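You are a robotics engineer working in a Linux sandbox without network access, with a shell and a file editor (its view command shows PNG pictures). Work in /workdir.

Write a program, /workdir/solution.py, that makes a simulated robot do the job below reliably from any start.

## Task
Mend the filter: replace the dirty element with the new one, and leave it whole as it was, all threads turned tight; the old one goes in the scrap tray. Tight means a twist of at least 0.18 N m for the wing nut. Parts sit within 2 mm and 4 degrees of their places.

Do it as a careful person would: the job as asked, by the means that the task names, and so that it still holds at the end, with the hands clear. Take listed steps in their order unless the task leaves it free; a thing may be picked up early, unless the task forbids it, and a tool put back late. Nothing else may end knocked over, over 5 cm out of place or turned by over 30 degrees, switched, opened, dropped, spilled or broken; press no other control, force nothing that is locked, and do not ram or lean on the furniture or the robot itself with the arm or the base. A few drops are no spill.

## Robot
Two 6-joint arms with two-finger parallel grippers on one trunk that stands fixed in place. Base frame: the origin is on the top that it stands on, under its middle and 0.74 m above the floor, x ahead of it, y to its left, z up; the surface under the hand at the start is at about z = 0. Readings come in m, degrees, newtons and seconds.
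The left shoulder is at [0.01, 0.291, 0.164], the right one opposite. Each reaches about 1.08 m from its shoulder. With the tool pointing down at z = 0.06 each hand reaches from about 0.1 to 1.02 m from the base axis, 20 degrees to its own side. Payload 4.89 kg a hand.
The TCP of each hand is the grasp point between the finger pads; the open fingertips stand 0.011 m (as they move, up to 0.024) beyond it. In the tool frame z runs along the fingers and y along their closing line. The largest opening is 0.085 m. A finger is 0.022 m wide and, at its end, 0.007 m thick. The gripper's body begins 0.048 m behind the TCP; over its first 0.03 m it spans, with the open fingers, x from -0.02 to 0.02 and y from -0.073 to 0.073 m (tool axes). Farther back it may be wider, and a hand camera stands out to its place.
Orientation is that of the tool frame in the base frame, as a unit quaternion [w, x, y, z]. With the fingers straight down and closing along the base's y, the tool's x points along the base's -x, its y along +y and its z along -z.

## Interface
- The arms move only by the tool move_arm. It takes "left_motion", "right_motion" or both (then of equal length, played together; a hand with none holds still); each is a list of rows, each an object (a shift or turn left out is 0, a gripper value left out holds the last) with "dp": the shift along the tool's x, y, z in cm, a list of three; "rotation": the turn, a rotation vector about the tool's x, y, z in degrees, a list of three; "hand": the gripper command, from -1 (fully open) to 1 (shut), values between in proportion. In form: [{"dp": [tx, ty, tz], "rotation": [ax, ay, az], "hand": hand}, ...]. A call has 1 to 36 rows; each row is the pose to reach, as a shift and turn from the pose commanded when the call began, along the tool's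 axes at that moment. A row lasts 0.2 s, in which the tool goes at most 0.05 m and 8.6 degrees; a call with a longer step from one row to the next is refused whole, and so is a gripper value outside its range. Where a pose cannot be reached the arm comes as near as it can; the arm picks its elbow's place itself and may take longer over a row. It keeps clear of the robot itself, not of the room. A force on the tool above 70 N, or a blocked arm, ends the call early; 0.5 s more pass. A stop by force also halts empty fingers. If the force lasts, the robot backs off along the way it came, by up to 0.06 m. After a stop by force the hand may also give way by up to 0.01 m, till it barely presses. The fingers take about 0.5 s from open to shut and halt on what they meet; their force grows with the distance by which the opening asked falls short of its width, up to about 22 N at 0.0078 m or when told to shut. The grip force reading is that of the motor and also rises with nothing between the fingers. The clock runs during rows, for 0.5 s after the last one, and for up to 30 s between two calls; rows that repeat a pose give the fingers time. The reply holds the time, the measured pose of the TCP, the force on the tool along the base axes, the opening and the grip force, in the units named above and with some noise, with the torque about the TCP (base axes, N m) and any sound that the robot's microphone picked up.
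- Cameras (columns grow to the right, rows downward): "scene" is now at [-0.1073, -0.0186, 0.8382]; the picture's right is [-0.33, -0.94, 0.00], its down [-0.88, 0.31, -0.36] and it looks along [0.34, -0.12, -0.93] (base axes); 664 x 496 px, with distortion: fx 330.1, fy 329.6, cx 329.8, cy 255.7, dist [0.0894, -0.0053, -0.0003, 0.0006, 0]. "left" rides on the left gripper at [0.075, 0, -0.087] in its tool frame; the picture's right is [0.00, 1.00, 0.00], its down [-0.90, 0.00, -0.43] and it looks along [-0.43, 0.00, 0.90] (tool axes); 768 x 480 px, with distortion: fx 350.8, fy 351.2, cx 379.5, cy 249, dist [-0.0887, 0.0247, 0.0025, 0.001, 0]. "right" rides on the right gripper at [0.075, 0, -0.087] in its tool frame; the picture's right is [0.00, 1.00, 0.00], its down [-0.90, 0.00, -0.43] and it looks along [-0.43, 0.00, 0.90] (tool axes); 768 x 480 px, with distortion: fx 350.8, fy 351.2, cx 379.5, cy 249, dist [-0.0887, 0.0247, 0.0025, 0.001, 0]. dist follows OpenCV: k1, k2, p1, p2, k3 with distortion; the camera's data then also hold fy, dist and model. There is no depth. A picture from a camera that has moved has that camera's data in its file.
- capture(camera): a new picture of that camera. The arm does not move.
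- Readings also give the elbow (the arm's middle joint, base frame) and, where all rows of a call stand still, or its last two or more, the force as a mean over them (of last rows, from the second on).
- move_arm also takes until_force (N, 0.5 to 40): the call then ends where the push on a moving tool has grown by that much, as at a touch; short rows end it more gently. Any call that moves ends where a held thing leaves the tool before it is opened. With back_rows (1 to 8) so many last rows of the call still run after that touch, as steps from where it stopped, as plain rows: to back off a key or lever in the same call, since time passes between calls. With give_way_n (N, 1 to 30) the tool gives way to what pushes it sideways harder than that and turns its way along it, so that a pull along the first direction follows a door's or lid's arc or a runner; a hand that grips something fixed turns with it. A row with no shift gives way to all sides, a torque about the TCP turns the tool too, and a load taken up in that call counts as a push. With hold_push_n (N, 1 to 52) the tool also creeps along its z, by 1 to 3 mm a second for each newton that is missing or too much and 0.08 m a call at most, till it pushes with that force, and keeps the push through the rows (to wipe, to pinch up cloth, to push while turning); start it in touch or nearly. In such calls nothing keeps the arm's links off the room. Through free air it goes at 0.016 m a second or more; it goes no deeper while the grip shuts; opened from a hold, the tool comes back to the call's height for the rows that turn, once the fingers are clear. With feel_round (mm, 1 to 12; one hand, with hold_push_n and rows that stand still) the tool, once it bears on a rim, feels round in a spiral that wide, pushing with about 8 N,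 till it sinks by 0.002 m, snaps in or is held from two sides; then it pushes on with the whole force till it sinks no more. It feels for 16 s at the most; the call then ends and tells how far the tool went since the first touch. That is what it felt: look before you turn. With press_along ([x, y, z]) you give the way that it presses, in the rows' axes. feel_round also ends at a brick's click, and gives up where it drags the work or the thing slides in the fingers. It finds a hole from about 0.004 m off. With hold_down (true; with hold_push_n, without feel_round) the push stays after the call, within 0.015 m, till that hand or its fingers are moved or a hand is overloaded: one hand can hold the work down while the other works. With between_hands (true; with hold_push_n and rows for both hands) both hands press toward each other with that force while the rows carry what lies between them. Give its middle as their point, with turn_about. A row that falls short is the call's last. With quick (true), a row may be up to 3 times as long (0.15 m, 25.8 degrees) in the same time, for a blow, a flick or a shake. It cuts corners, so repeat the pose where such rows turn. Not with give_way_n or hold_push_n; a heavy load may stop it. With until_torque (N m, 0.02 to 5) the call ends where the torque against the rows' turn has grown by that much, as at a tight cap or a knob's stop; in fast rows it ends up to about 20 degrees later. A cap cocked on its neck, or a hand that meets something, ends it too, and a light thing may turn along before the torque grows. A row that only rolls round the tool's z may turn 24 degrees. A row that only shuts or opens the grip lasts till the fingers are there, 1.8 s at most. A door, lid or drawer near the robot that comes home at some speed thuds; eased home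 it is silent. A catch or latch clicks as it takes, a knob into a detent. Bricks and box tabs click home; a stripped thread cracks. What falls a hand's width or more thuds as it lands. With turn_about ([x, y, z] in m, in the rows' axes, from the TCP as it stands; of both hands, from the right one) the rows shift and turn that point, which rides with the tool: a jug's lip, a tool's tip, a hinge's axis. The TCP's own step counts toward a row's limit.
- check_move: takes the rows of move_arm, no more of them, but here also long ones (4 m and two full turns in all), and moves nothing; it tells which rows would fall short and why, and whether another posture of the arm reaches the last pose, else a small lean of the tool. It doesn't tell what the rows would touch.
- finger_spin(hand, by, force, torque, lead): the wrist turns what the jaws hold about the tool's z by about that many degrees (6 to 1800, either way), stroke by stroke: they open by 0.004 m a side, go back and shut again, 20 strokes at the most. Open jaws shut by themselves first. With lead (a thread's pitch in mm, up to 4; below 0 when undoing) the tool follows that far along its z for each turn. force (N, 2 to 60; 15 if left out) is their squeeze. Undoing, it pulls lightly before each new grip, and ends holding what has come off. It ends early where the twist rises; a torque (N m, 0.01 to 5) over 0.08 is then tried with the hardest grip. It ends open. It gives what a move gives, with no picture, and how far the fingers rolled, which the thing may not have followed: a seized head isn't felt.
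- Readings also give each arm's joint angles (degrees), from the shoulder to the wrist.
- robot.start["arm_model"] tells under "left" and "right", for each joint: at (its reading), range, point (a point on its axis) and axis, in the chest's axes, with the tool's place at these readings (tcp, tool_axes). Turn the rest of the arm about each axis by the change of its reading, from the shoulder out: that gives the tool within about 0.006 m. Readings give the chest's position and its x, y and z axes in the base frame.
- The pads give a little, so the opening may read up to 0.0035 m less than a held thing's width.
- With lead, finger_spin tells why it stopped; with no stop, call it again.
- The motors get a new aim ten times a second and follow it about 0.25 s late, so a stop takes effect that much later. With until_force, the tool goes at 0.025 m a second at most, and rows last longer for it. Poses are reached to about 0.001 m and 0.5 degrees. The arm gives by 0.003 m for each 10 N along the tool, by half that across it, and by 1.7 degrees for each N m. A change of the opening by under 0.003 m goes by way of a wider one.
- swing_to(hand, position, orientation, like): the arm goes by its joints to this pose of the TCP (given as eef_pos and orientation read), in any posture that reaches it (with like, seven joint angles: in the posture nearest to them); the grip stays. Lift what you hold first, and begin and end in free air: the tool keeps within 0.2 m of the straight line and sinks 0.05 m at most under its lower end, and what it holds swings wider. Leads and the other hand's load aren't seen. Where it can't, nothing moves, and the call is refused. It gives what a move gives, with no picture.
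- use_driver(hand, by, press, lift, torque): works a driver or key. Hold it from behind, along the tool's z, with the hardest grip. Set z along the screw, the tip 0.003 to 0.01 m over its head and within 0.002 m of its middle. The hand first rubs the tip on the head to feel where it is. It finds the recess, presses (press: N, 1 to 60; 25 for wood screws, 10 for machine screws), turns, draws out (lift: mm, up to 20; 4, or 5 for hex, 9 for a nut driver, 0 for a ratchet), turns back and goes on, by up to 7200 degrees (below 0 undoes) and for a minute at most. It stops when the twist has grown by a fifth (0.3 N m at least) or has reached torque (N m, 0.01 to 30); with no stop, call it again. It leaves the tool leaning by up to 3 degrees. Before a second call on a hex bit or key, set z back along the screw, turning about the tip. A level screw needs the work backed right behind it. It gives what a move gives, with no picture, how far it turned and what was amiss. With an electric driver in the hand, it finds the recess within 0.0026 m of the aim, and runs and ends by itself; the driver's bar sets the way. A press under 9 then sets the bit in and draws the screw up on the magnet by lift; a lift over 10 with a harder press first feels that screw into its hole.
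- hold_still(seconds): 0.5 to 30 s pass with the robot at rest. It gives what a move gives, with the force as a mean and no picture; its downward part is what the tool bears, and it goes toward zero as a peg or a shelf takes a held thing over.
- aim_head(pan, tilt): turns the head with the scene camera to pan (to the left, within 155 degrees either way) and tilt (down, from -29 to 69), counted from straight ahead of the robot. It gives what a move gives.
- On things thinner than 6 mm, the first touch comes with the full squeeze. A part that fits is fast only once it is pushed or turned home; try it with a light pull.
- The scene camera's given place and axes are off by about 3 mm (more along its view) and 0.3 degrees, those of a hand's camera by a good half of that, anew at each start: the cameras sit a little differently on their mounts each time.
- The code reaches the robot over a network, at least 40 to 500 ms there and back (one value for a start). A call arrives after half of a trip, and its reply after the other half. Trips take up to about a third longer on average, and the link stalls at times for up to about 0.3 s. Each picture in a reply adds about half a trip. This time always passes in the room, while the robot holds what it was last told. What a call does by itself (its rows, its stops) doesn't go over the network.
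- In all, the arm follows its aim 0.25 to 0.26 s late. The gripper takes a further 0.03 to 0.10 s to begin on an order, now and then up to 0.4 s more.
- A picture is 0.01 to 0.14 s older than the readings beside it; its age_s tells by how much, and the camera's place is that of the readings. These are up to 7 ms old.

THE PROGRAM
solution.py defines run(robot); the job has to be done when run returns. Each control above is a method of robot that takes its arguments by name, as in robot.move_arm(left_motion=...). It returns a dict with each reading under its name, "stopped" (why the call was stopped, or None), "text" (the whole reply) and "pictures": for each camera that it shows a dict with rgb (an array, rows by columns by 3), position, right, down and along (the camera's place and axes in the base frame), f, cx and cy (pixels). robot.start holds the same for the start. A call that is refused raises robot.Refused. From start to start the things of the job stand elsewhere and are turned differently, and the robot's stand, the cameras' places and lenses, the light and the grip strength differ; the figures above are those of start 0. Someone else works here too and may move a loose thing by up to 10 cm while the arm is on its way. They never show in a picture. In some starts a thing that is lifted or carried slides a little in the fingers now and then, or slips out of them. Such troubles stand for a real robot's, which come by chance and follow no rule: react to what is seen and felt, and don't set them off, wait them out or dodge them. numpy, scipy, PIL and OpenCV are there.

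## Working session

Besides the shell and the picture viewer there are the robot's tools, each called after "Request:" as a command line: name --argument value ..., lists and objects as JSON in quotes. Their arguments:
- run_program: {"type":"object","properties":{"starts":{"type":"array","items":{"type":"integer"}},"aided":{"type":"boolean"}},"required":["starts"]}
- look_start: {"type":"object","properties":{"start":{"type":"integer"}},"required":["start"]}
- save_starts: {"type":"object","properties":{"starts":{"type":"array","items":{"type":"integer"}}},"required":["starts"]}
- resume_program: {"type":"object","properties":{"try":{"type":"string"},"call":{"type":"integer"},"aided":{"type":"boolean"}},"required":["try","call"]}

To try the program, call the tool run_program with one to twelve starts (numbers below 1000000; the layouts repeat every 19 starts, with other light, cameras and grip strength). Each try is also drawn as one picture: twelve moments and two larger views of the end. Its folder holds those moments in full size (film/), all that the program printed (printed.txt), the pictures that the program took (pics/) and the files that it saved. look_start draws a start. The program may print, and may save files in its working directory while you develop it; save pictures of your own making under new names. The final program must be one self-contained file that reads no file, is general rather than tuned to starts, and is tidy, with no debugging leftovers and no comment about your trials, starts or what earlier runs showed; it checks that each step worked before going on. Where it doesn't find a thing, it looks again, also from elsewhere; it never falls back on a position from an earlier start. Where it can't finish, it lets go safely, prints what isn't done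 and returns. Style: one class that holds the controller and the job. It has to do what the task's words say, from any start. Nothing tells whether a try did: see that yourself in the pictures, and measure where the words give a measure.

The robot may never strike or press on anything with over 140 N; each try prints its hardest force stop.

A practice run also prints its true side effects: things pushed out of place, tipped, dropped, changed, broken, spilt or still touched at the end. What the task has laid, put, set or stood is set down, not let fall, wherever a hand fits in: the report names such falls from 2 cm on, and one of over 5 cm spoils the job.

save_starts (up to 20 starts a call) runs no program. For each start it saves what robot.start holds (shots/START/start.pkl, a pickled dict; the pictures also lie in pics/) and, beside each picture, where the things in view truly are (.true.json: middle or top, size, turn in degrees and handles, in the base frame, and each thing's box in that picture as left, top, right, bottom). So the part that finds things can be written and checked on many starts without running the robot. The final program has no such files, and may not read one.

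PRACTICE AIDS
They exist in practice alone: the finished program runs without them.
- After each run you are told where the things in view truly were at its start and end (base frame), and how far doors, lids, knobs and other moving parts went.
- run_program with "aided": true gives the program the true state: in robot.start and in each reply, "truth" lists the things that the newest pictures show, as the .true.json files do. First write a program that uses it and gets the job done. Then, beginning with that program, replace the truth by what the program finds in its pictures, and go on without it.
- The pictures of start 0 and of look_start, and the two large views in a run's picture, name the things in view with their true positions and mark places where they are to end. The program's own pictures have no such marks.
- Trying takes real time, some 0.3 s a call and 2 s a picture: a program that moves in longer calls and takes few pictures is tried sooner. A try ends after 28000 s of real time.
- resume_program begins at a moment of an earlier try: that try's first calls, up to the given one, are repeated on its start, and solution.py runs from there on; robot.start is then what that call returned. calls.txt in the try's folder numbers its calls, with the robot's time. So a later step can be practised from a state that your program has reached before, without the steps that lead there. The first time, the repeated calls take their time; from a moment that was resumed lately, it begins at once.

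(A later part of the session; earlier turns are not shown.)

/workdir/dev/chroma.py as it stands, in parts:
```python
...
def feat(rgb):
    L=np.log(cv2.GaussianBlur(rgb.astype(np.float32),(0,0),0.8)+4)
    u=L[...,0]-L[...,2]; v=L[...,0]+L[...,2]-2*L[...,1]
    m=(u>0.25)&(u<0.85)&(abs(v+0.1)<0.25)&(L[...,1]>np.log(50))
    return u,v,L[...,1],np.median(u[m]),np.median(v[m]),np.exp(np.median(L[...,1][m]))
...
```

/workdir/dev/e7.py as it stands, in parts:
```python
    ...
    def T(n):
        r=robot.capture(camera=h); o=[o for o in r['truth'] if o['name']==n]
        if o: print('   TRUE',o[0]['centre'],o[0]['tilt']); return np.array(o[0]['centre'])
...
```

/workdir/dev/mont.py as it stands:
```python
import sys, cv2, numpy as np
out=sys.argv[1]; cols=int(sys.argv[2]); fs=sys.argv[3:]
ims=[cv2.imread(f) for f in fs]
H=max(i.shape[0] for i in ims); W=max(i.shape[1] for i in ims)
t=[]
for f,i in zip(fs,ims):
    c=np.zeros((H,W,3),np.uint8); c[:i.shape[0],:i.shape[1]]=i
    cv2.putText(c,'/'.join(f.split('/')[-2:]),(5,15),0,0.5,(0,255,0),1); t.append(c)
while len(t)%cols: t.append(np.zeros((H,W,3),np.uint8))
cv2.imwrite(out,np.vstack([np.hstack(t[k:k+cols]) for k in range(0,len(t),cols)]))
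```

View /workdir/tmp/m.png

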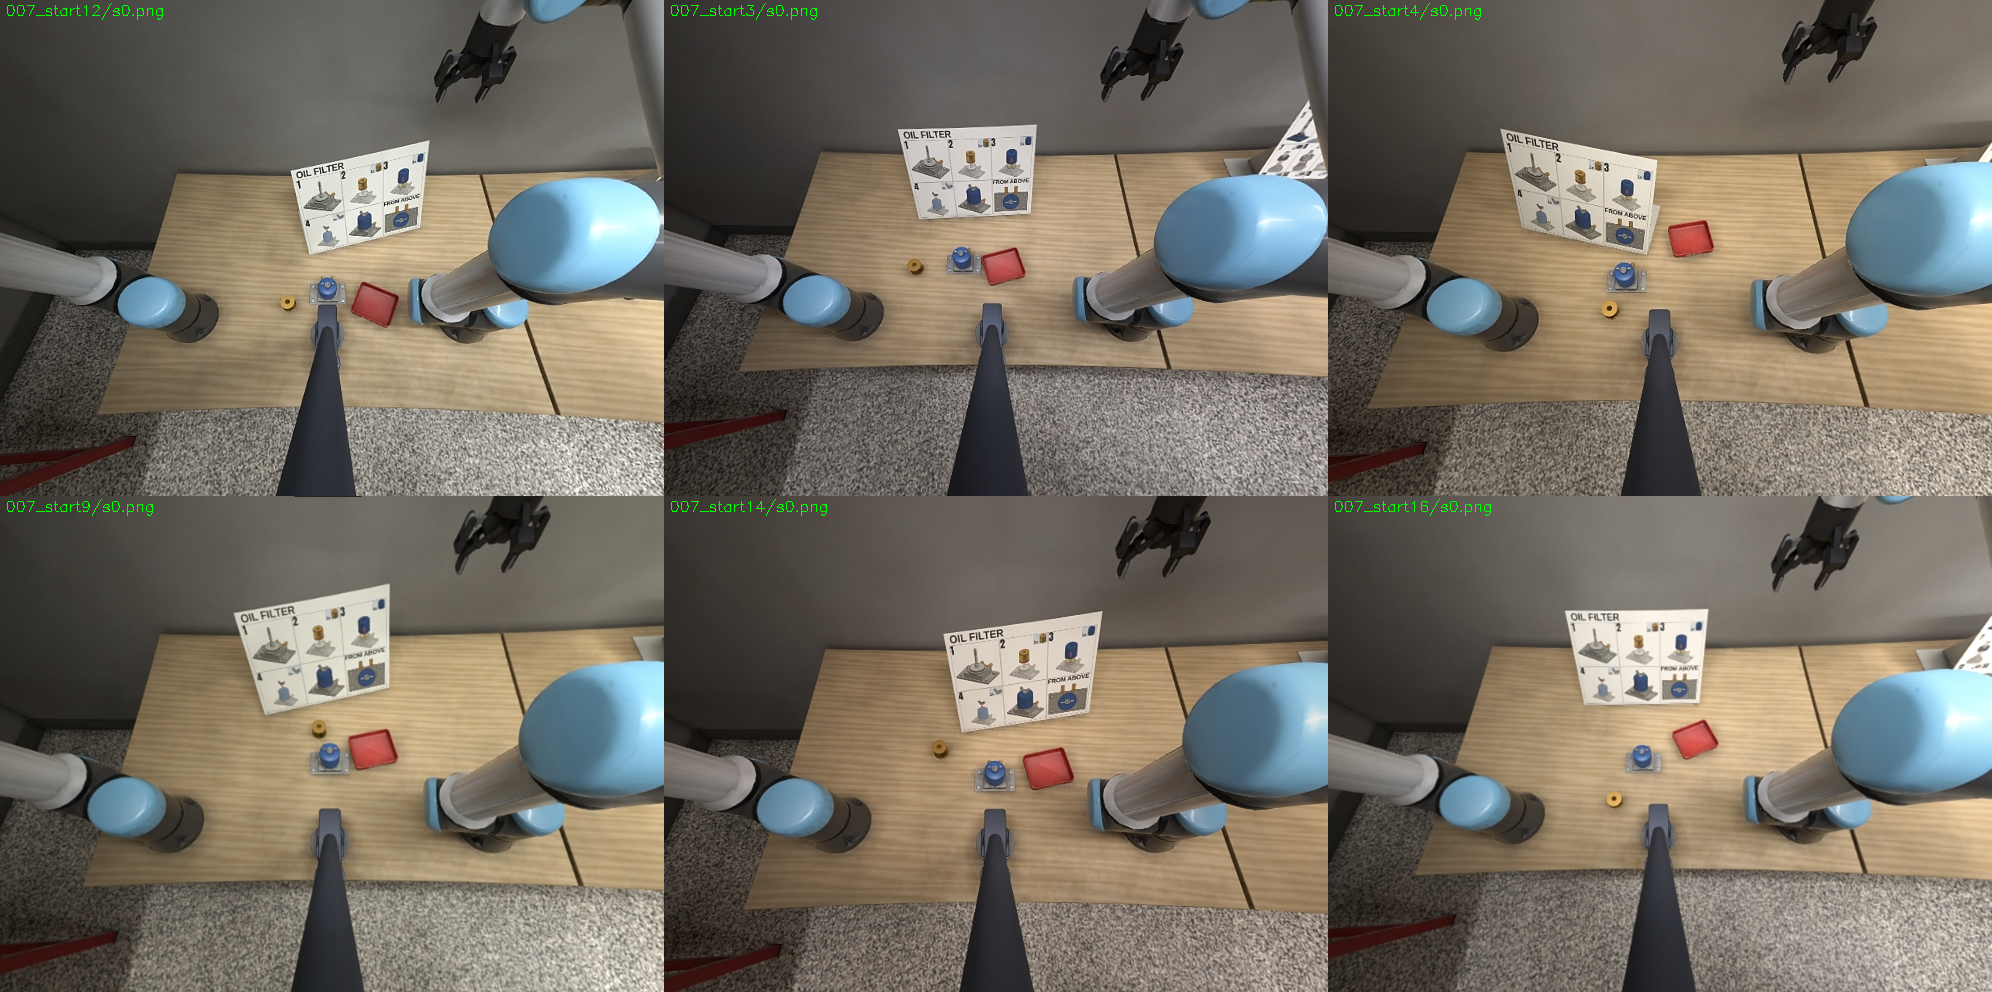

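```bash
cd /workdir && cat > dev/vt.py <<'E'
import pickle,glob,cv2,numpy as np
from scipy.spatial.transform import Rotation as Rot
def load(s,n): return pickle.load(open(f'/workdir/runs/007_start{s}/{n}.pkl','rb'))
def K(p): return np.array([[p['f'],0,p['cx']],[0,p.get('fy',p['f']),p['cy']],[0,0,1.]])
def Rc(p): return np.array([p['right'],p['down'],p['along']]).T
def proj(p,X):
    q=(np.asarray(X,float)-p['position'])@Rc(p)
    return cv2.projectPoints(q,np.zeros(3),np.zeros(3),K(p),np.array(p['dist'],float))[0][:,0]
def back(p,px,z):
    d=cv2.undistortPoints(np.array(px,float).reshape(-1,1,2),K(p),np.array(p['dist'],float))[:,0]
    d=np.c_[d,np.ones(len(d))]@Rc(p).T
    return p['position']+d*((z-p['position'][2])/d[:,2])[:,None]
def tr(p,n,key='centre'):
    for o in p['truth']:
        if o['name']==n and key in o: return o
S=[0,2,3,4,7,9,10,12,13,14,15,16]
E
cat > tmp/a.py <<'E'
import sys; sys.path.insert(0,'dev')
from vt import *; from chroma import feat
for s in S:
    p=load(s,'s0'); u,v,L,u0,v0,l0=feat(p['rgb']); o=tr(p,'leaflet')
    m=((u-u0<-0.17)&(u-u0>-0.55)&(L>np.log(l0*0.95))).astype(np.uint8)
    n,lab,st,ce=cv2.connectedComponentsWithStats(m); b=o['box']
    k=np.bincount(lab[b[1]:b[3],b[0]:b[2]].ravel())[1:].argmax()+1
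    h=cv2.convexHull(cv2.findNonZero((lab==k).astype(np.uint8))); q=cv2.approxPolyDP(h,4,True)[:,0]
    q=q[np.argsort(q[:,1])]; R=Rot.from_euler('z',o['yaw'],degrees=True).as_matrix()
    c=np.array(o['centre'])*[1,1,0]
    print(s,len(q),np.round((back(p,q[:2],0.265)-c)@R,3)[:,:2].tolist(),np.round((back(p,q[-2:],0.0)-c)@R,3)[:,:2].tolist(),np.round(p['position'],3),'L',round(np.exp(np.median(L[lab==k]))/l0,2),round(float(np.median((u-u0)[lab==k])),2))
E
python3 tmp/a.py; python3 dev/mont.py tmp/m.png 2 runs/007_start0/lost.png runs/007_start10/lost.png runs/007_start4/b_pre.png runs/007_start4/e_up.png
```

```text
Traceback (most recent call last):
  File "/workdir/tmp/a.py", line 6, in <module>
    n,lab,st,ce=cv2.connectedComponentsWithStats(m); b=o['box']
                                                       ~^^^^^^^
TypeError: 'NoneType' object is not subscriptable
```

View /workdir/tmp/m.png

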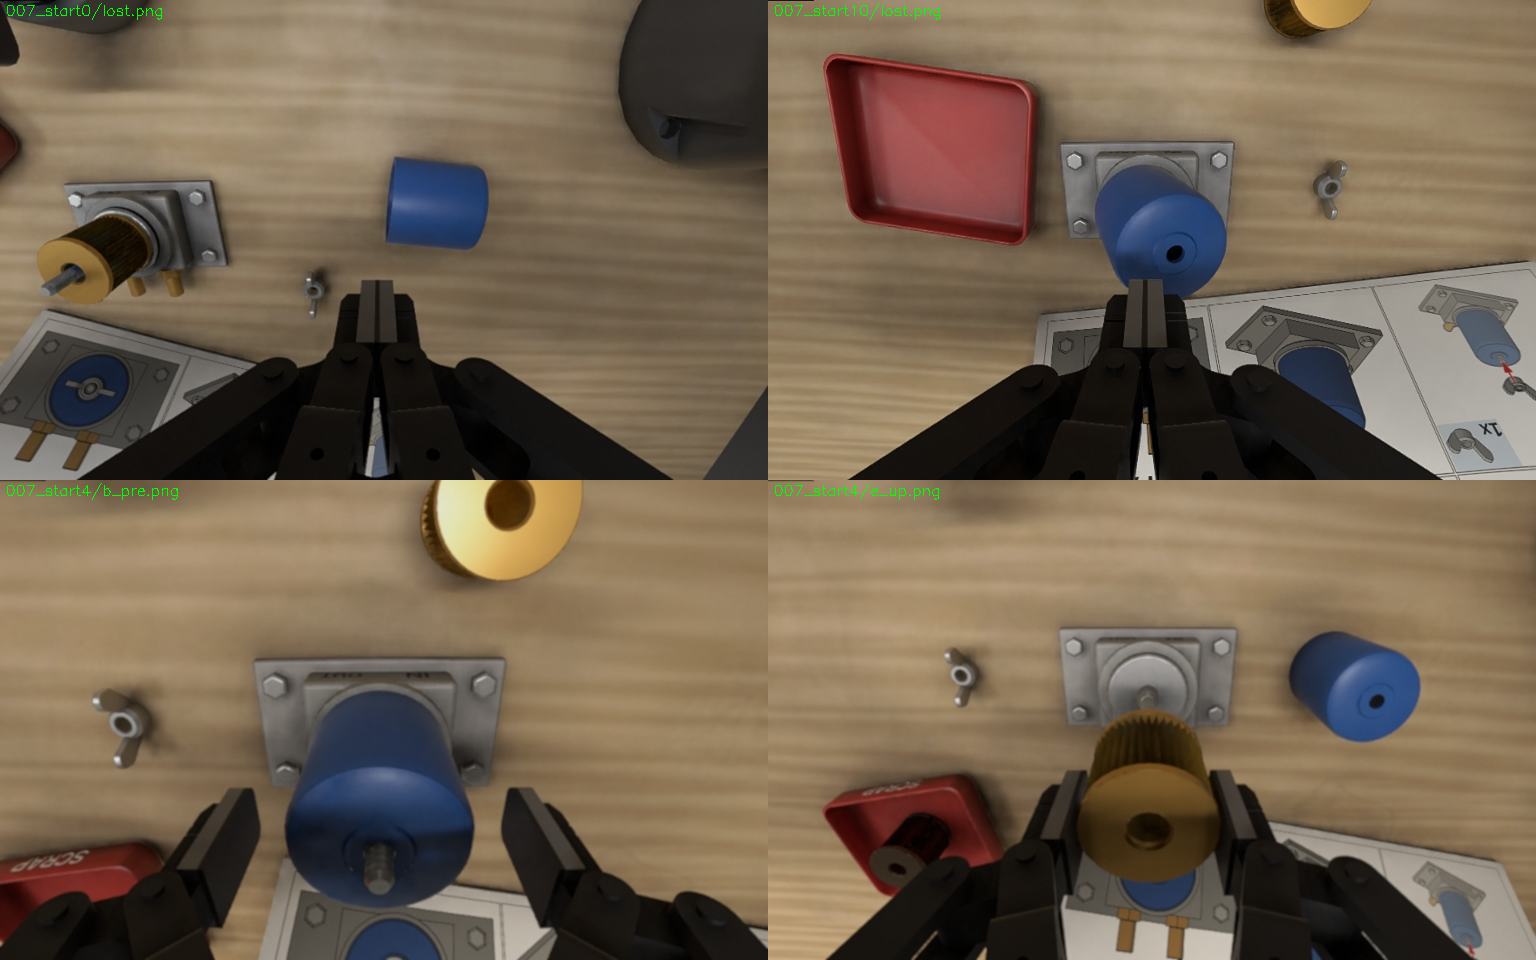

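```bash
cd /workdir && cat > tmp/a.py <<'E'
import sys,json; sys.path.insert(0,'dev')
from vt import *; from chroma import feat
for s in S:
    p=load(s,'s0'); u,v,L,u0,v0,l0=feat(p['rgb'])
    t=json.load(open(glob.glob(f'/workdir/shots/{s}/pics/*scene.true.json')[0])); t=t['things'] if isinstance(t,dict) else t
    o=[o for o in t if o['name']=='leaflet'][0]
    m=((u-u0<-0.17)&(u-u0>-0.55)&(L>np.log(l0*0.95))).astype(np.uint8)
    n,lab,st,ce=cv2.connectedComponentsWithStats(m); b=proj(p,[o['centre']])[0].astype(int)
    k=np.bincount(lab[b[1]-30:b[1]+30,b[0]-30:b[0]+30].ravel())[1:].argmax()+1
    h=cv2.convexHull(cv2.findNonZero((lab==k).astype(np.uint8))); q=cv2.approxPolyDP(h,4,True)[:,0]
    q=q[np.argsort(q[:,1])]; R=Rot.from_euler('z',o['yaw'],degrees=True).as_matrix()
    c=np.array(o['centre'])*[1,1,0]
    print(s,len(q),np.round((back(p,q[:2],0.265)-c)@R,3)[:,:2].tolist(),np.round((back(p,q[-2:],0.0)-c)@R,3)[:,:2].tolist(),np.round(p['position'],3),'L',round(np.exp(np.median(L[lab==k]))/l0,2),round(float(np.median((u-u0)[lab==k])),2))
E
python3 tmp/a.py
```

```text
0 4 [[-0.207, 0.051], [0.208, 0.055]] [[-0.212, -0.089], [0.209, -0.091]] [-0.101 -0.     0.841] L 1.41 -0.32
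2 4 [[-0.208, 0.057], [0.213, 0.054]] [[-0.21, -0.087], [0.21, -0.088]] [-0.101  0.     0.841] L 1.53 -0.33
3 4 [[0.206, 0.054], [-0.212, 0.062]] [[0.202, -0.088], [-0.217, -0.081]] [-0.101 -0.     0.841] L 1.44 -0.32
4 5 [[-0.207, 0.059], [0.206, 0.062]] [[-0.209, -0.087], [0.212, -0.086]] [-0.101  0.     0.841] L 1.33 -0.32
7 4 [[0.214, 0.059], [-0.206, 0.059]] [[0.216, -0.086], [-0.205, -0.087]] [-0.1   -0.     0.841] L 1.53 -0.33
9 4 [[0.208, 0.055], [-0.211, 0.051]] [[0.21, -0.089], [-0.209, -0.092]] [-0.101  0.     0.841] L 1.43 -0.33
10 4 [[0.207, 0.052], [-0.214, 0.052]] [[0.206, -0.092], [-0.219, -0.093]] [-0.101  0.     0.841] L 1.38 -0.33
12 4 [[0.2, 0.052], [-0.215, 0.056]] [[0.203, -0.089], [-0.216, -0.086]] [-0.101  0.     0.841] L 1.45 -0.32
13 5 [[-0.198, 0.052], [0.214, 0.049]] [[-0.207, -0.09], [0.21, -0.095]] [-0.1    0.     0.841] L 1.37 -0.32
14 4 [[0.21, 0.048], [-0.207, 0.052]] [[0.212, -0.095], [-0.21, -0.088]] [-0.101 -0.     0.841] L 1.55 -0.33
15 4 [[0.212, 0.048], [-0.207, 0.056]] [[0.205, -0.097], [-0.213, -0.085]] [-0.1   -0.     0.841] L 1.56 -0.33
16 4 [[0.213, 0.058], [-0.208, 0.058]] [[0.211, -0.087], [-0.212, -0.085]] [-0.1   -0.     0.841] L 1.46 -0.31
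```

```bash
cd /workdir && cat > tmp/a.py <<'E'
import sys,json; sys.path.insert(0,'dev')
from vt import *
t=[]
def crop(p,c,r):
    x,y=proj(p,[c])[0]; d=np.linalg.norm(np.array(c)-p['position']); rr=r*p['f']/d
    k=200/(2*rr); M=np.array([[k,0,100-k*x],[0,k,100-k*y]])
    return cv2.warpAffine(p['rgb'][...,::-1],M,(200,200),flags=cv2.INTER_CUBIC)
for n in('k4','n_set','b_set','n_hov_0','n_hov2'):
    row=[]
    for s in [2,3,4,7,9,12,13,14,15]:
        try:
            p=load(s,n); o=tr(p,'wing nut'); row.append(crop(p,o['centre'],0.035))
        except Exception as e: row.append(np.zeros((200,200,3),np.uint8))
    t.append(np.hstack(row))
cv2.imwrite('tmp/m.png',np.vstack(t))
E
python3 tmp/a.py
```

```text
(no output)
```

View /workdir/tmp/m.png

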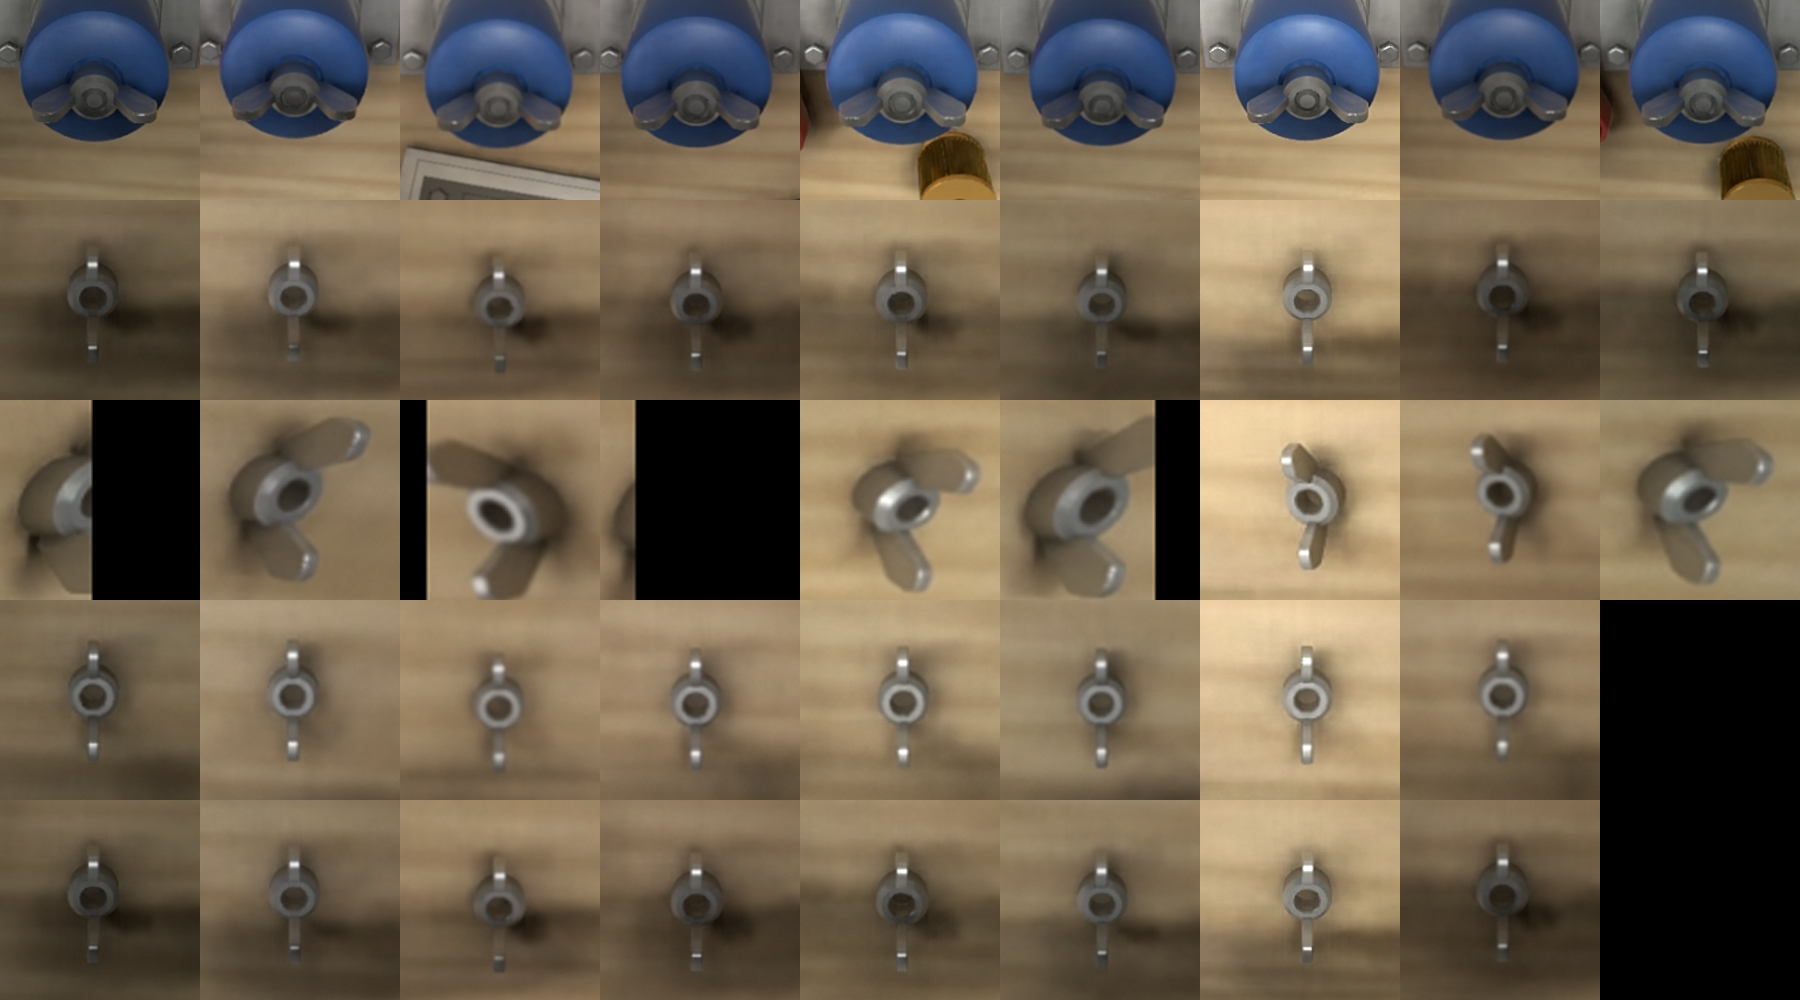

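```bash
cd /workdir && cat > tmp/a.py <<'E'
import sys,json; sys.path.insert(0,'dev')
from vt import *; from chroma import feat
p=load(0,'lost'); o=tr(p,'filter bowl'); print(o)
# orthographic rectification of the lying bowl at axis height
c=np.array(o['centre']); 
xs=np.arange(-0.045,0.045,0.0002); X,Y=np.meshgrid(xs,xs)
P=np.stack([c[0]+Y,c[1]+X,np.full_like(X,0.029)],-1).reshape(-1,3)
q=proj(p,P).reshape(len(xs),len(xs),2).astype(np.float32)
a=cv2.remap(p['rgb'][...,::-1],q[...,0],q[...,1],cv2.INTER_CUBIC)
for k in range(0,450,25): cv2.line(a,(k,0),(k,8),(0,0,0)); cv2.line(a,(0,k),(8,k),(0,0,0))
t=[a]
for s,n in((12,'bare'),(4,'d_hov'),(2,'d_set')):
    p=load(s,n); o=tr(p,'dirty element'); x,y=proj(p,[o['centre']])[0]; M=np.array([[2.2,0,225-2.2*x],[0,2.2,225-2.2*y]])
    t.append(cv2.warpAffine(p['rgb'][...,::-1],M,(450,450)))
cv2.imwrite('tmp/m.png',np.hstack(t))
def stat(name,pics,fn):
    out=[]
    for s in S:
        for n in pics:
            try: p=load(s,n)
            except: continue
            o=tr(p,name)
            if o is None: continue
            u,v,L,u0,v0,l0=feat(p['rgb']); q=proj(p,fn(np.array(o['centre']),p)).round().astype(int)
            ok=(q[:,0]>=0)&(q[:,0]<768)&(q[:,1]>=0)&(q[:,1]<480); q=q[ok]
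            out+=list(zip((u-u0)[q[:,1],q[:,0]],(v-v0)[q[:,1],q[:,0]],np.exp(L[q[:,1],q[:,0]])/l0))
    print(name,pics,fn.__name__,np.round(np.percentile(out,[2,10,50,90,98],axis=0).T,2).tolist())
A=np.linspace(0,6.28,24)
def cap(c,p): return c+np.c_[0.016*np.cos(A),0.016*np.sin(A),A*0+0.0225]
def side(c,p):
    d=p['position']-c; a=np.arctan2(d[1],d[0])+np.linspace(-0.6,0.6,24); return c+np.c_[0.0215*np.cos(a),0.0215*np.sin(a),a*0-0.004]
def btop(c,p): return c+np.c_[0.02*np.cos(A),0.02*np.sin(A),A*0+0.028]
def bside(c,p):
    d=p['position']-c; a=np.arctan2(d[1],d[0])+np.linspace(-0.6,0.6,24); return c+np.c_[0.029*np.cos(a),0.029*np.sin(a),a*0-0.01]
def ring(c,p): return c+np.c_[0.0055*np.cos(A),0.0055*np.sin(A),A*0+0.001]
def around(c,p): return c*[1,1,0]+np.c_[0.03*np.cos(A),0.03*np.sin(A),A*0]
for a in (('dirty element',['d_hov','d_set'],cap),('dirty element',['d_hov','d_set'],side),('dirty element',['d_up'],side),('new element',['e_hov_0'],cap),('new element',['e_hov_0'],side),('new element',['e_up'],cap),('new element',['e_up'],side),('filter bowl',['b_hov_0'],btop),('filter bowl',['b_hov_0'],bside),('filter bowl',['b_up2'],btop),('filter bowl',['b_up2'],bside),('wing nut',['n_hov_0'],ring),('wing nut',['n_hov_0'],around),('wing nut',['n_hov2'],ring),('wing nut',['n_hov2'],around)): stat(*a)
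E
python3 tmp/a.py
```

```text
{'name': 'filter bowl', 'centre': [0.16, 0.222, 0.029], 'size': [0.058, 0.058, 0.06], 'yaw': 171.0, 'tilt': 90, 'foot_top_z': [0.0, 0.058]}
dirty element ['d_hov', 'd_set'] cap [[-0.18, -0.03, 0.02, 0.08, 0.12], [-0.05, -0.02, 0.02, 0.04, 0.07], [0.2, 0.23, 0.39, 0.45, 0.5]]
dirty element ['d_hov', 'd_set'] side [[-1.0, -0.63, 0.13, 0.98, 1.06], [0.08, 0.13, 0.43, 1.02, 1.14], [0.09, 0.12, 0.15, 0.21, 0.24]]
dirty element ['d_up'] side [[-1.24, -1.06, -0.38, 0.2, 0.38], [0.01, 0.1, 0.35, 0.49, 0.59], [0.05, 0.06, 0.09, 0.14, 0.2]]
new element ['e_hov_0'] cap [[0.48, 0.49, 0.52, 0.58, 0.72], [-0.42, -0.33, -0.29, -0.27, -0.26], [0.4, 0.59, 0.84, 0.99, 1.06]]
new element ['e_hov_0'] side [[0.48, 0.57, 0.88, 1.29, 1.53], [-0.97, -0.77, -0.49, -0.29, -0.24], [0.28, 0.32, 0.45, 0.64, 0.74]]
new element ['e_up'] cap [[0.55, 0.56, 0.64, 0.71, 0.78], [-0.45, -0.4, -0.35, -0.31, -0.29], [0.24, 0.31, 0.4, 0.61, 0.66]]
new element ['e_up'] side [[0.42, 0.6, 0.9, 1.09, 1.22], [-0.8, -0.71, -0.58, -0.4, -0.34], [0.16, 0.18, 0.24, 0.33, 0.38]]
filter bowl ['b_hov_0'] btop [[-1.4, -1.35, -1.24, -0.95, -0.85], [0.09, 0.12, 0.17, 0.23, 0.24], [0.32, 0.39, 0.61, 0.82, 0.98]]
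filter bowl ['b_hov_0'] bside [[-0.72, -0.69, -0.55, -0.43, -0.28], [0.18, 0.21, 0.26, 0.3, 0.32], [0.41, 0.43, 0.48, 0.58, 0.64]]
filter bowl ['b_up2'] btop [[-1.45, -1.39, -0.94, -0.66, -0.51], [0.07, 0.12, 0.2, 0.24, 0.26], [0.13, 0.16, 0.29, 0.68, 0.84]]
filter bowl ['b_up2'] bside [[-1.36, -0.92, -0.83, -0.67, -0.13], [0.09, 0.22, 0.27, 0.29, 0.32], [0.31, 0.39, 0.45, 0.52, 0.72]]
wing nut ['n_hov_0'] ring [[-0.38, -0.37, -0.32, -0.16, -0.09], [0.03, 0.05, 0.09, 0.1, 0.11], [0.5, 0.58, 0.88, 1.07, 1.15]]
wing nut ['n_hov_0'] around [[-0.19, -0.06, -0.02, 0.03, 0.04], [-0.02, -0.01, 0.01, 0.02, 0.05], [0.69, 0.76, 1.04, 1.19, 1.26]]
wing nut ['n_hov2'] ring [[-0.37, -0.36, -0.28, -0.07, 0.02], [-0.01, 0.02, 0.08, 0.1, 0.11], [0.3, 0.37, 0.56, 0.76, 0.82]]
wing nut ['n_hov2'] around [[-0.33, -0.04, 0.01, 0.07, 0.1], [-0.04, -0.02, 0.0, 0.02, 0.09], [0.46, 0.5, 0.84, 1.05, 1.12]]
```

View /workdir/tmp/m.png

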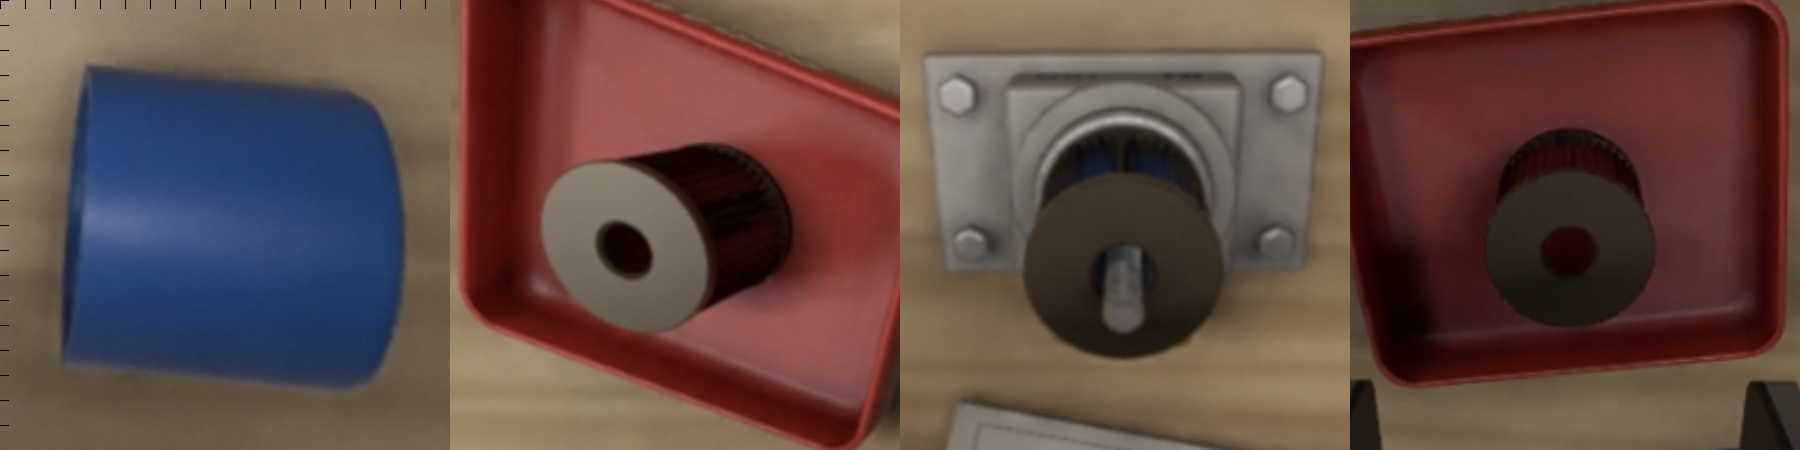

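```bash
cd /workdir && cat > dev/p1.py <<'E'
from types import SimpleNamespace
import cv2
import numpy as np
from scipy.optimize import minimize
from scipy.spatial.transform import Rotation

def frame(x=0.0, y=0.0, z=0.0, yaw=0.0, pitch=0.0, roll=0.0):
    pose = np.eye(4)
    pose[:3, :3] = Rotation.from_euler("ZYX", [yaw, pitch, roll], degrees=True).as_matrix()
    pose[:3, 3] = x, y, z
    return pose
def apply(pose, points):
    return np.asarray(points) @ pose[:3, :3].T + pose[:3, 3]
def lathe(*profile):
    a = np.linspace(0, 2 * np.pi, 32, endpoint=False)
    return np.vstack([np.c_[r * np.cos(a), r * np.sin(a), np.full(a.size, z)] for r, z in profile])
def block(xs, ys, zs):
    return np.array([(x, y, z) for x in xs for y in ys for z in zs], float)
WING=np.array([(x,y,z) for x,z in [(0.007,0.003),(0.006,0.012),(0.0135,0.0215),(0.017,0.0225),(0.0205,0.020),(0.021,0.015),(0.016,0.007)] for y in (-0.002,0.002)])
SH=dict(bowl=[lathe((0.029,0),(0.029,0.051),(0.027,0.0555),(0.022,0.058),(0.011,0.060))],
  new=[lathe((0.0225,0),(0.0225,0.045))],old=[lathe((0.0225,0),(0.0225,0.045))],
  tray=[block((-0.062,0.062),(-0.052,0.052),(0,0.025))],
  leaflet=[np.array([(0,-0.21,0),(0,0.21,0),(0.143,-0.21,0.265),(0.143,0.21,0.265)])],
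  nut=[lathe((0.009,0),(0.009,0.003),(0.007,0.012)),WING,WING*[-1,1,1]])
def fingers(w):
    tip=0.024-0.013*(w/0.085)**2; y=w/2
    pad=np.vstack([block((-0.011,0.011),(y,y+0.007),(tip,)),block((-0.012,0.012),(y,y+0.015),(tip-0.012,tip-0.04))])
    link=np.vstack([block((-0.019,0.019),(y+0.001,y+0.024),(tip-0.038,)),block((-0.02,0.02),(0.004,0.073),(-0.06,-0.078))])
    return [q*[1,s,1] for q in(pad,link) for s in(1,-1)]
def project(view, pts):
    q = apply(view.to_camera, pts)
    return q[:, :2] / np.maximum(q[:, 2:], 0.005) * view.focal + view.centre
def paint(view, pieces, pose):
    canvas=np.zeros(view.light.shape,np.uint8)
    for piece in pieces:
        px=np.clip(project(view,apply(pose,piece)),-2000,2000)
        cv2.fillConvexPoly(canvas,cv2.convexHull(np.int32(px*16)),1,shift=4)
    return canvas
def ground(view,px,z):
    d=view.pose[:3,:3]@np.r_[(np.array(px)-view.centre)/view.focal,1]
    return view.pose[:3,3]+d*(z-view.pose[2,3])/d[2]
def mkview(pic,hand=True,shift=np.zeros(3)):
    K=np.array([[pic['f'],0,pic['cx']],[0,pic['fy'],pic['cy']],[0,0,1.]]); d=np.array(pic['dist'],float)
    rgb=cv2.undistort(pic['rgb'],K,d); known=cv2.undistort(np.full(rgb.shape[:2],255,np.uint8),K,d)==255
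    r,g,b=np.log(cv2.GaussianBlur(rgb.astype(np.float32),(0,0),0.8)+4).transpose(2,0,1)
    wood=known&(r-b>0.25)&(r-b<0.85)&(abs(r+b-2*g+0.1)<0.25)&(g>np.log(50))
    red,blue,light=[c-np.median(c[wood]) for c in (r-g,b-g,g)]
    pose=np.eye(4); pose[:3]=np.array([pic['right'],pic['down'],pic['along'],pic['position']]).T
    pose[:3,3]+=pose[:3,:3]@shift
    v=SimpleNamespace(rgb=rgb,red=red,blue=blue,light=light,pose=pose,to_camera=np.linalg.inv(pose),focal=np.array([pic['f'],pic['fy']]),centre=np.array([pic['cx'],pic['cy']]),known=known)
    if hand:
        st=pic['state']; q=st['right_orientation']; T=np.eye(4); T[:3,:3]=Rotation.from_quat([*q[1:],q[0]]).as_matrix(); T[:3,3]=st['right_eef_pos']; v.tool=T
        v.known=known&(cv2.dilate(paint(v,fingers(st['right_gripper_width']),T),np.ones((7,7),np.uint8))==0)
    return v
def colour(v,kind):
    if kind=='bowl': s=np.minimum((v.blue-0.29)/0.06,(0.05-v.red)/0.05)
    if kind=='new': s=np.minimum((-v.blue-0.2)/0.08,(0.35-v.red)/0.08)
    if kind=='old': s=np.minimum((-v.light-0.55)/0.2,(0.25-v.blue)/0.05)
    if kind=='tray': s=(v.red-0.35)/0.1
    if kind=='leaflet': s=np.minimum((v.blue-0.11)/0.04,(v.light+0.05)/0.1)
    if kind=='nut': s=(v.blue-v.red-0.17)/0.08
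    return np.clip(s,-1,1)*v.known
def blobs(v,kind):
    s=colour(v,kind); m=cv2.morphologyEx((s>0).astype(np.uint8),cv2.MORPH_OPEN,np.ones((3,3),np.uint8))
    m=cv2.morphologyEx(m,cv2.MORPH_CLOSE,np.ones((5,5),np.uint8))
    for c in cv2.findContours(m,cv2.RETR_EXTERNAL,cv2.CHAIN_APPROX_SIMPLE)[0]:
        h=cv2.convexHull(c); mo=cv2.moments(h)
        if mo['m00']>30:
            inside=cv2.fillConvexPoly(np.zeros_like(m),h,1)>0
            yield SimpleNamespace(view=v,area=mo['m00'],centre=np.array([mo['m10'],mo['m01']])/mo['m00'],score=np.where(inside,1.0,np.minimum(s,0)).astype(np.float32)*v.known)
def fit(obs,shape,place,start,step):
    tot=sum(np.maximum(o.score,0).sum() for o in obs)
    def cost(a):
        pose=place(*a); hit=miss=0
        for o in obs:
            m=paint(o.view,shape,pose); x,y,w,h=cv2.boundingRect(m); s=o.score[y:y+h,x:x+w][m[y:y+h,x:x+w]>0]
            hit+=s[s>0].sum(); miss-=s[s<0].sum()
        return -hit/(tot+miss)
    start=np.array(start,float); step=np.array(step,float)
    for k in (1,0.3):
        r=minimize(lambda a:cost(start+a*step),np.zeros(len(start)),method='Nelder-Mead',options=dict(initial_simplex=k*np.vstack([np.zeros(len(start)),np.eye(len(start))]),xatol=0.02,fatol=1e-3))
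        start=start+r.x*step
    return -r.fun,start
E
cat > tmp/a.py <<'E'
import sys,json,time; sys.path.insert(0,'dev')
from vt import load,S,tr; from p1 import *
t=[]
for s,n,k in ((4,'b_pre','bowl'),(12,'b_up2','bowl'),(2,'b_hov_0','bowl'),(4,'e_up','new'),(4,'b_pre','new'),(13,'n_up','bowl'),(9,'d_hov','old'),(12,'bare','old'),(12,'n_hov2','nut'),(3,'s0','leaflet'),(4,'s0','bowl'),(15,'bare','nut')):
    v=mkview(load(s,n),n!='s0'); c=colour(v,k); im=v.rgb[...,::-1].copy()
    im[c>0]=im[c>0]*0.5+np.array([0,127,0]); im[~v.known]=im[~v.known]*0.6+np.array([100,0,100])
    t.append(cv2.resize(im,(640,400),interpolation=cv2.INTER_AREA))
cv2.imwrite('tmp/m.png',np.vstack([np.hstack(t[i:i+3]) for i in range(0,12,3)]))
E
python3 tmp/a.py
```

```text
(no output)
```

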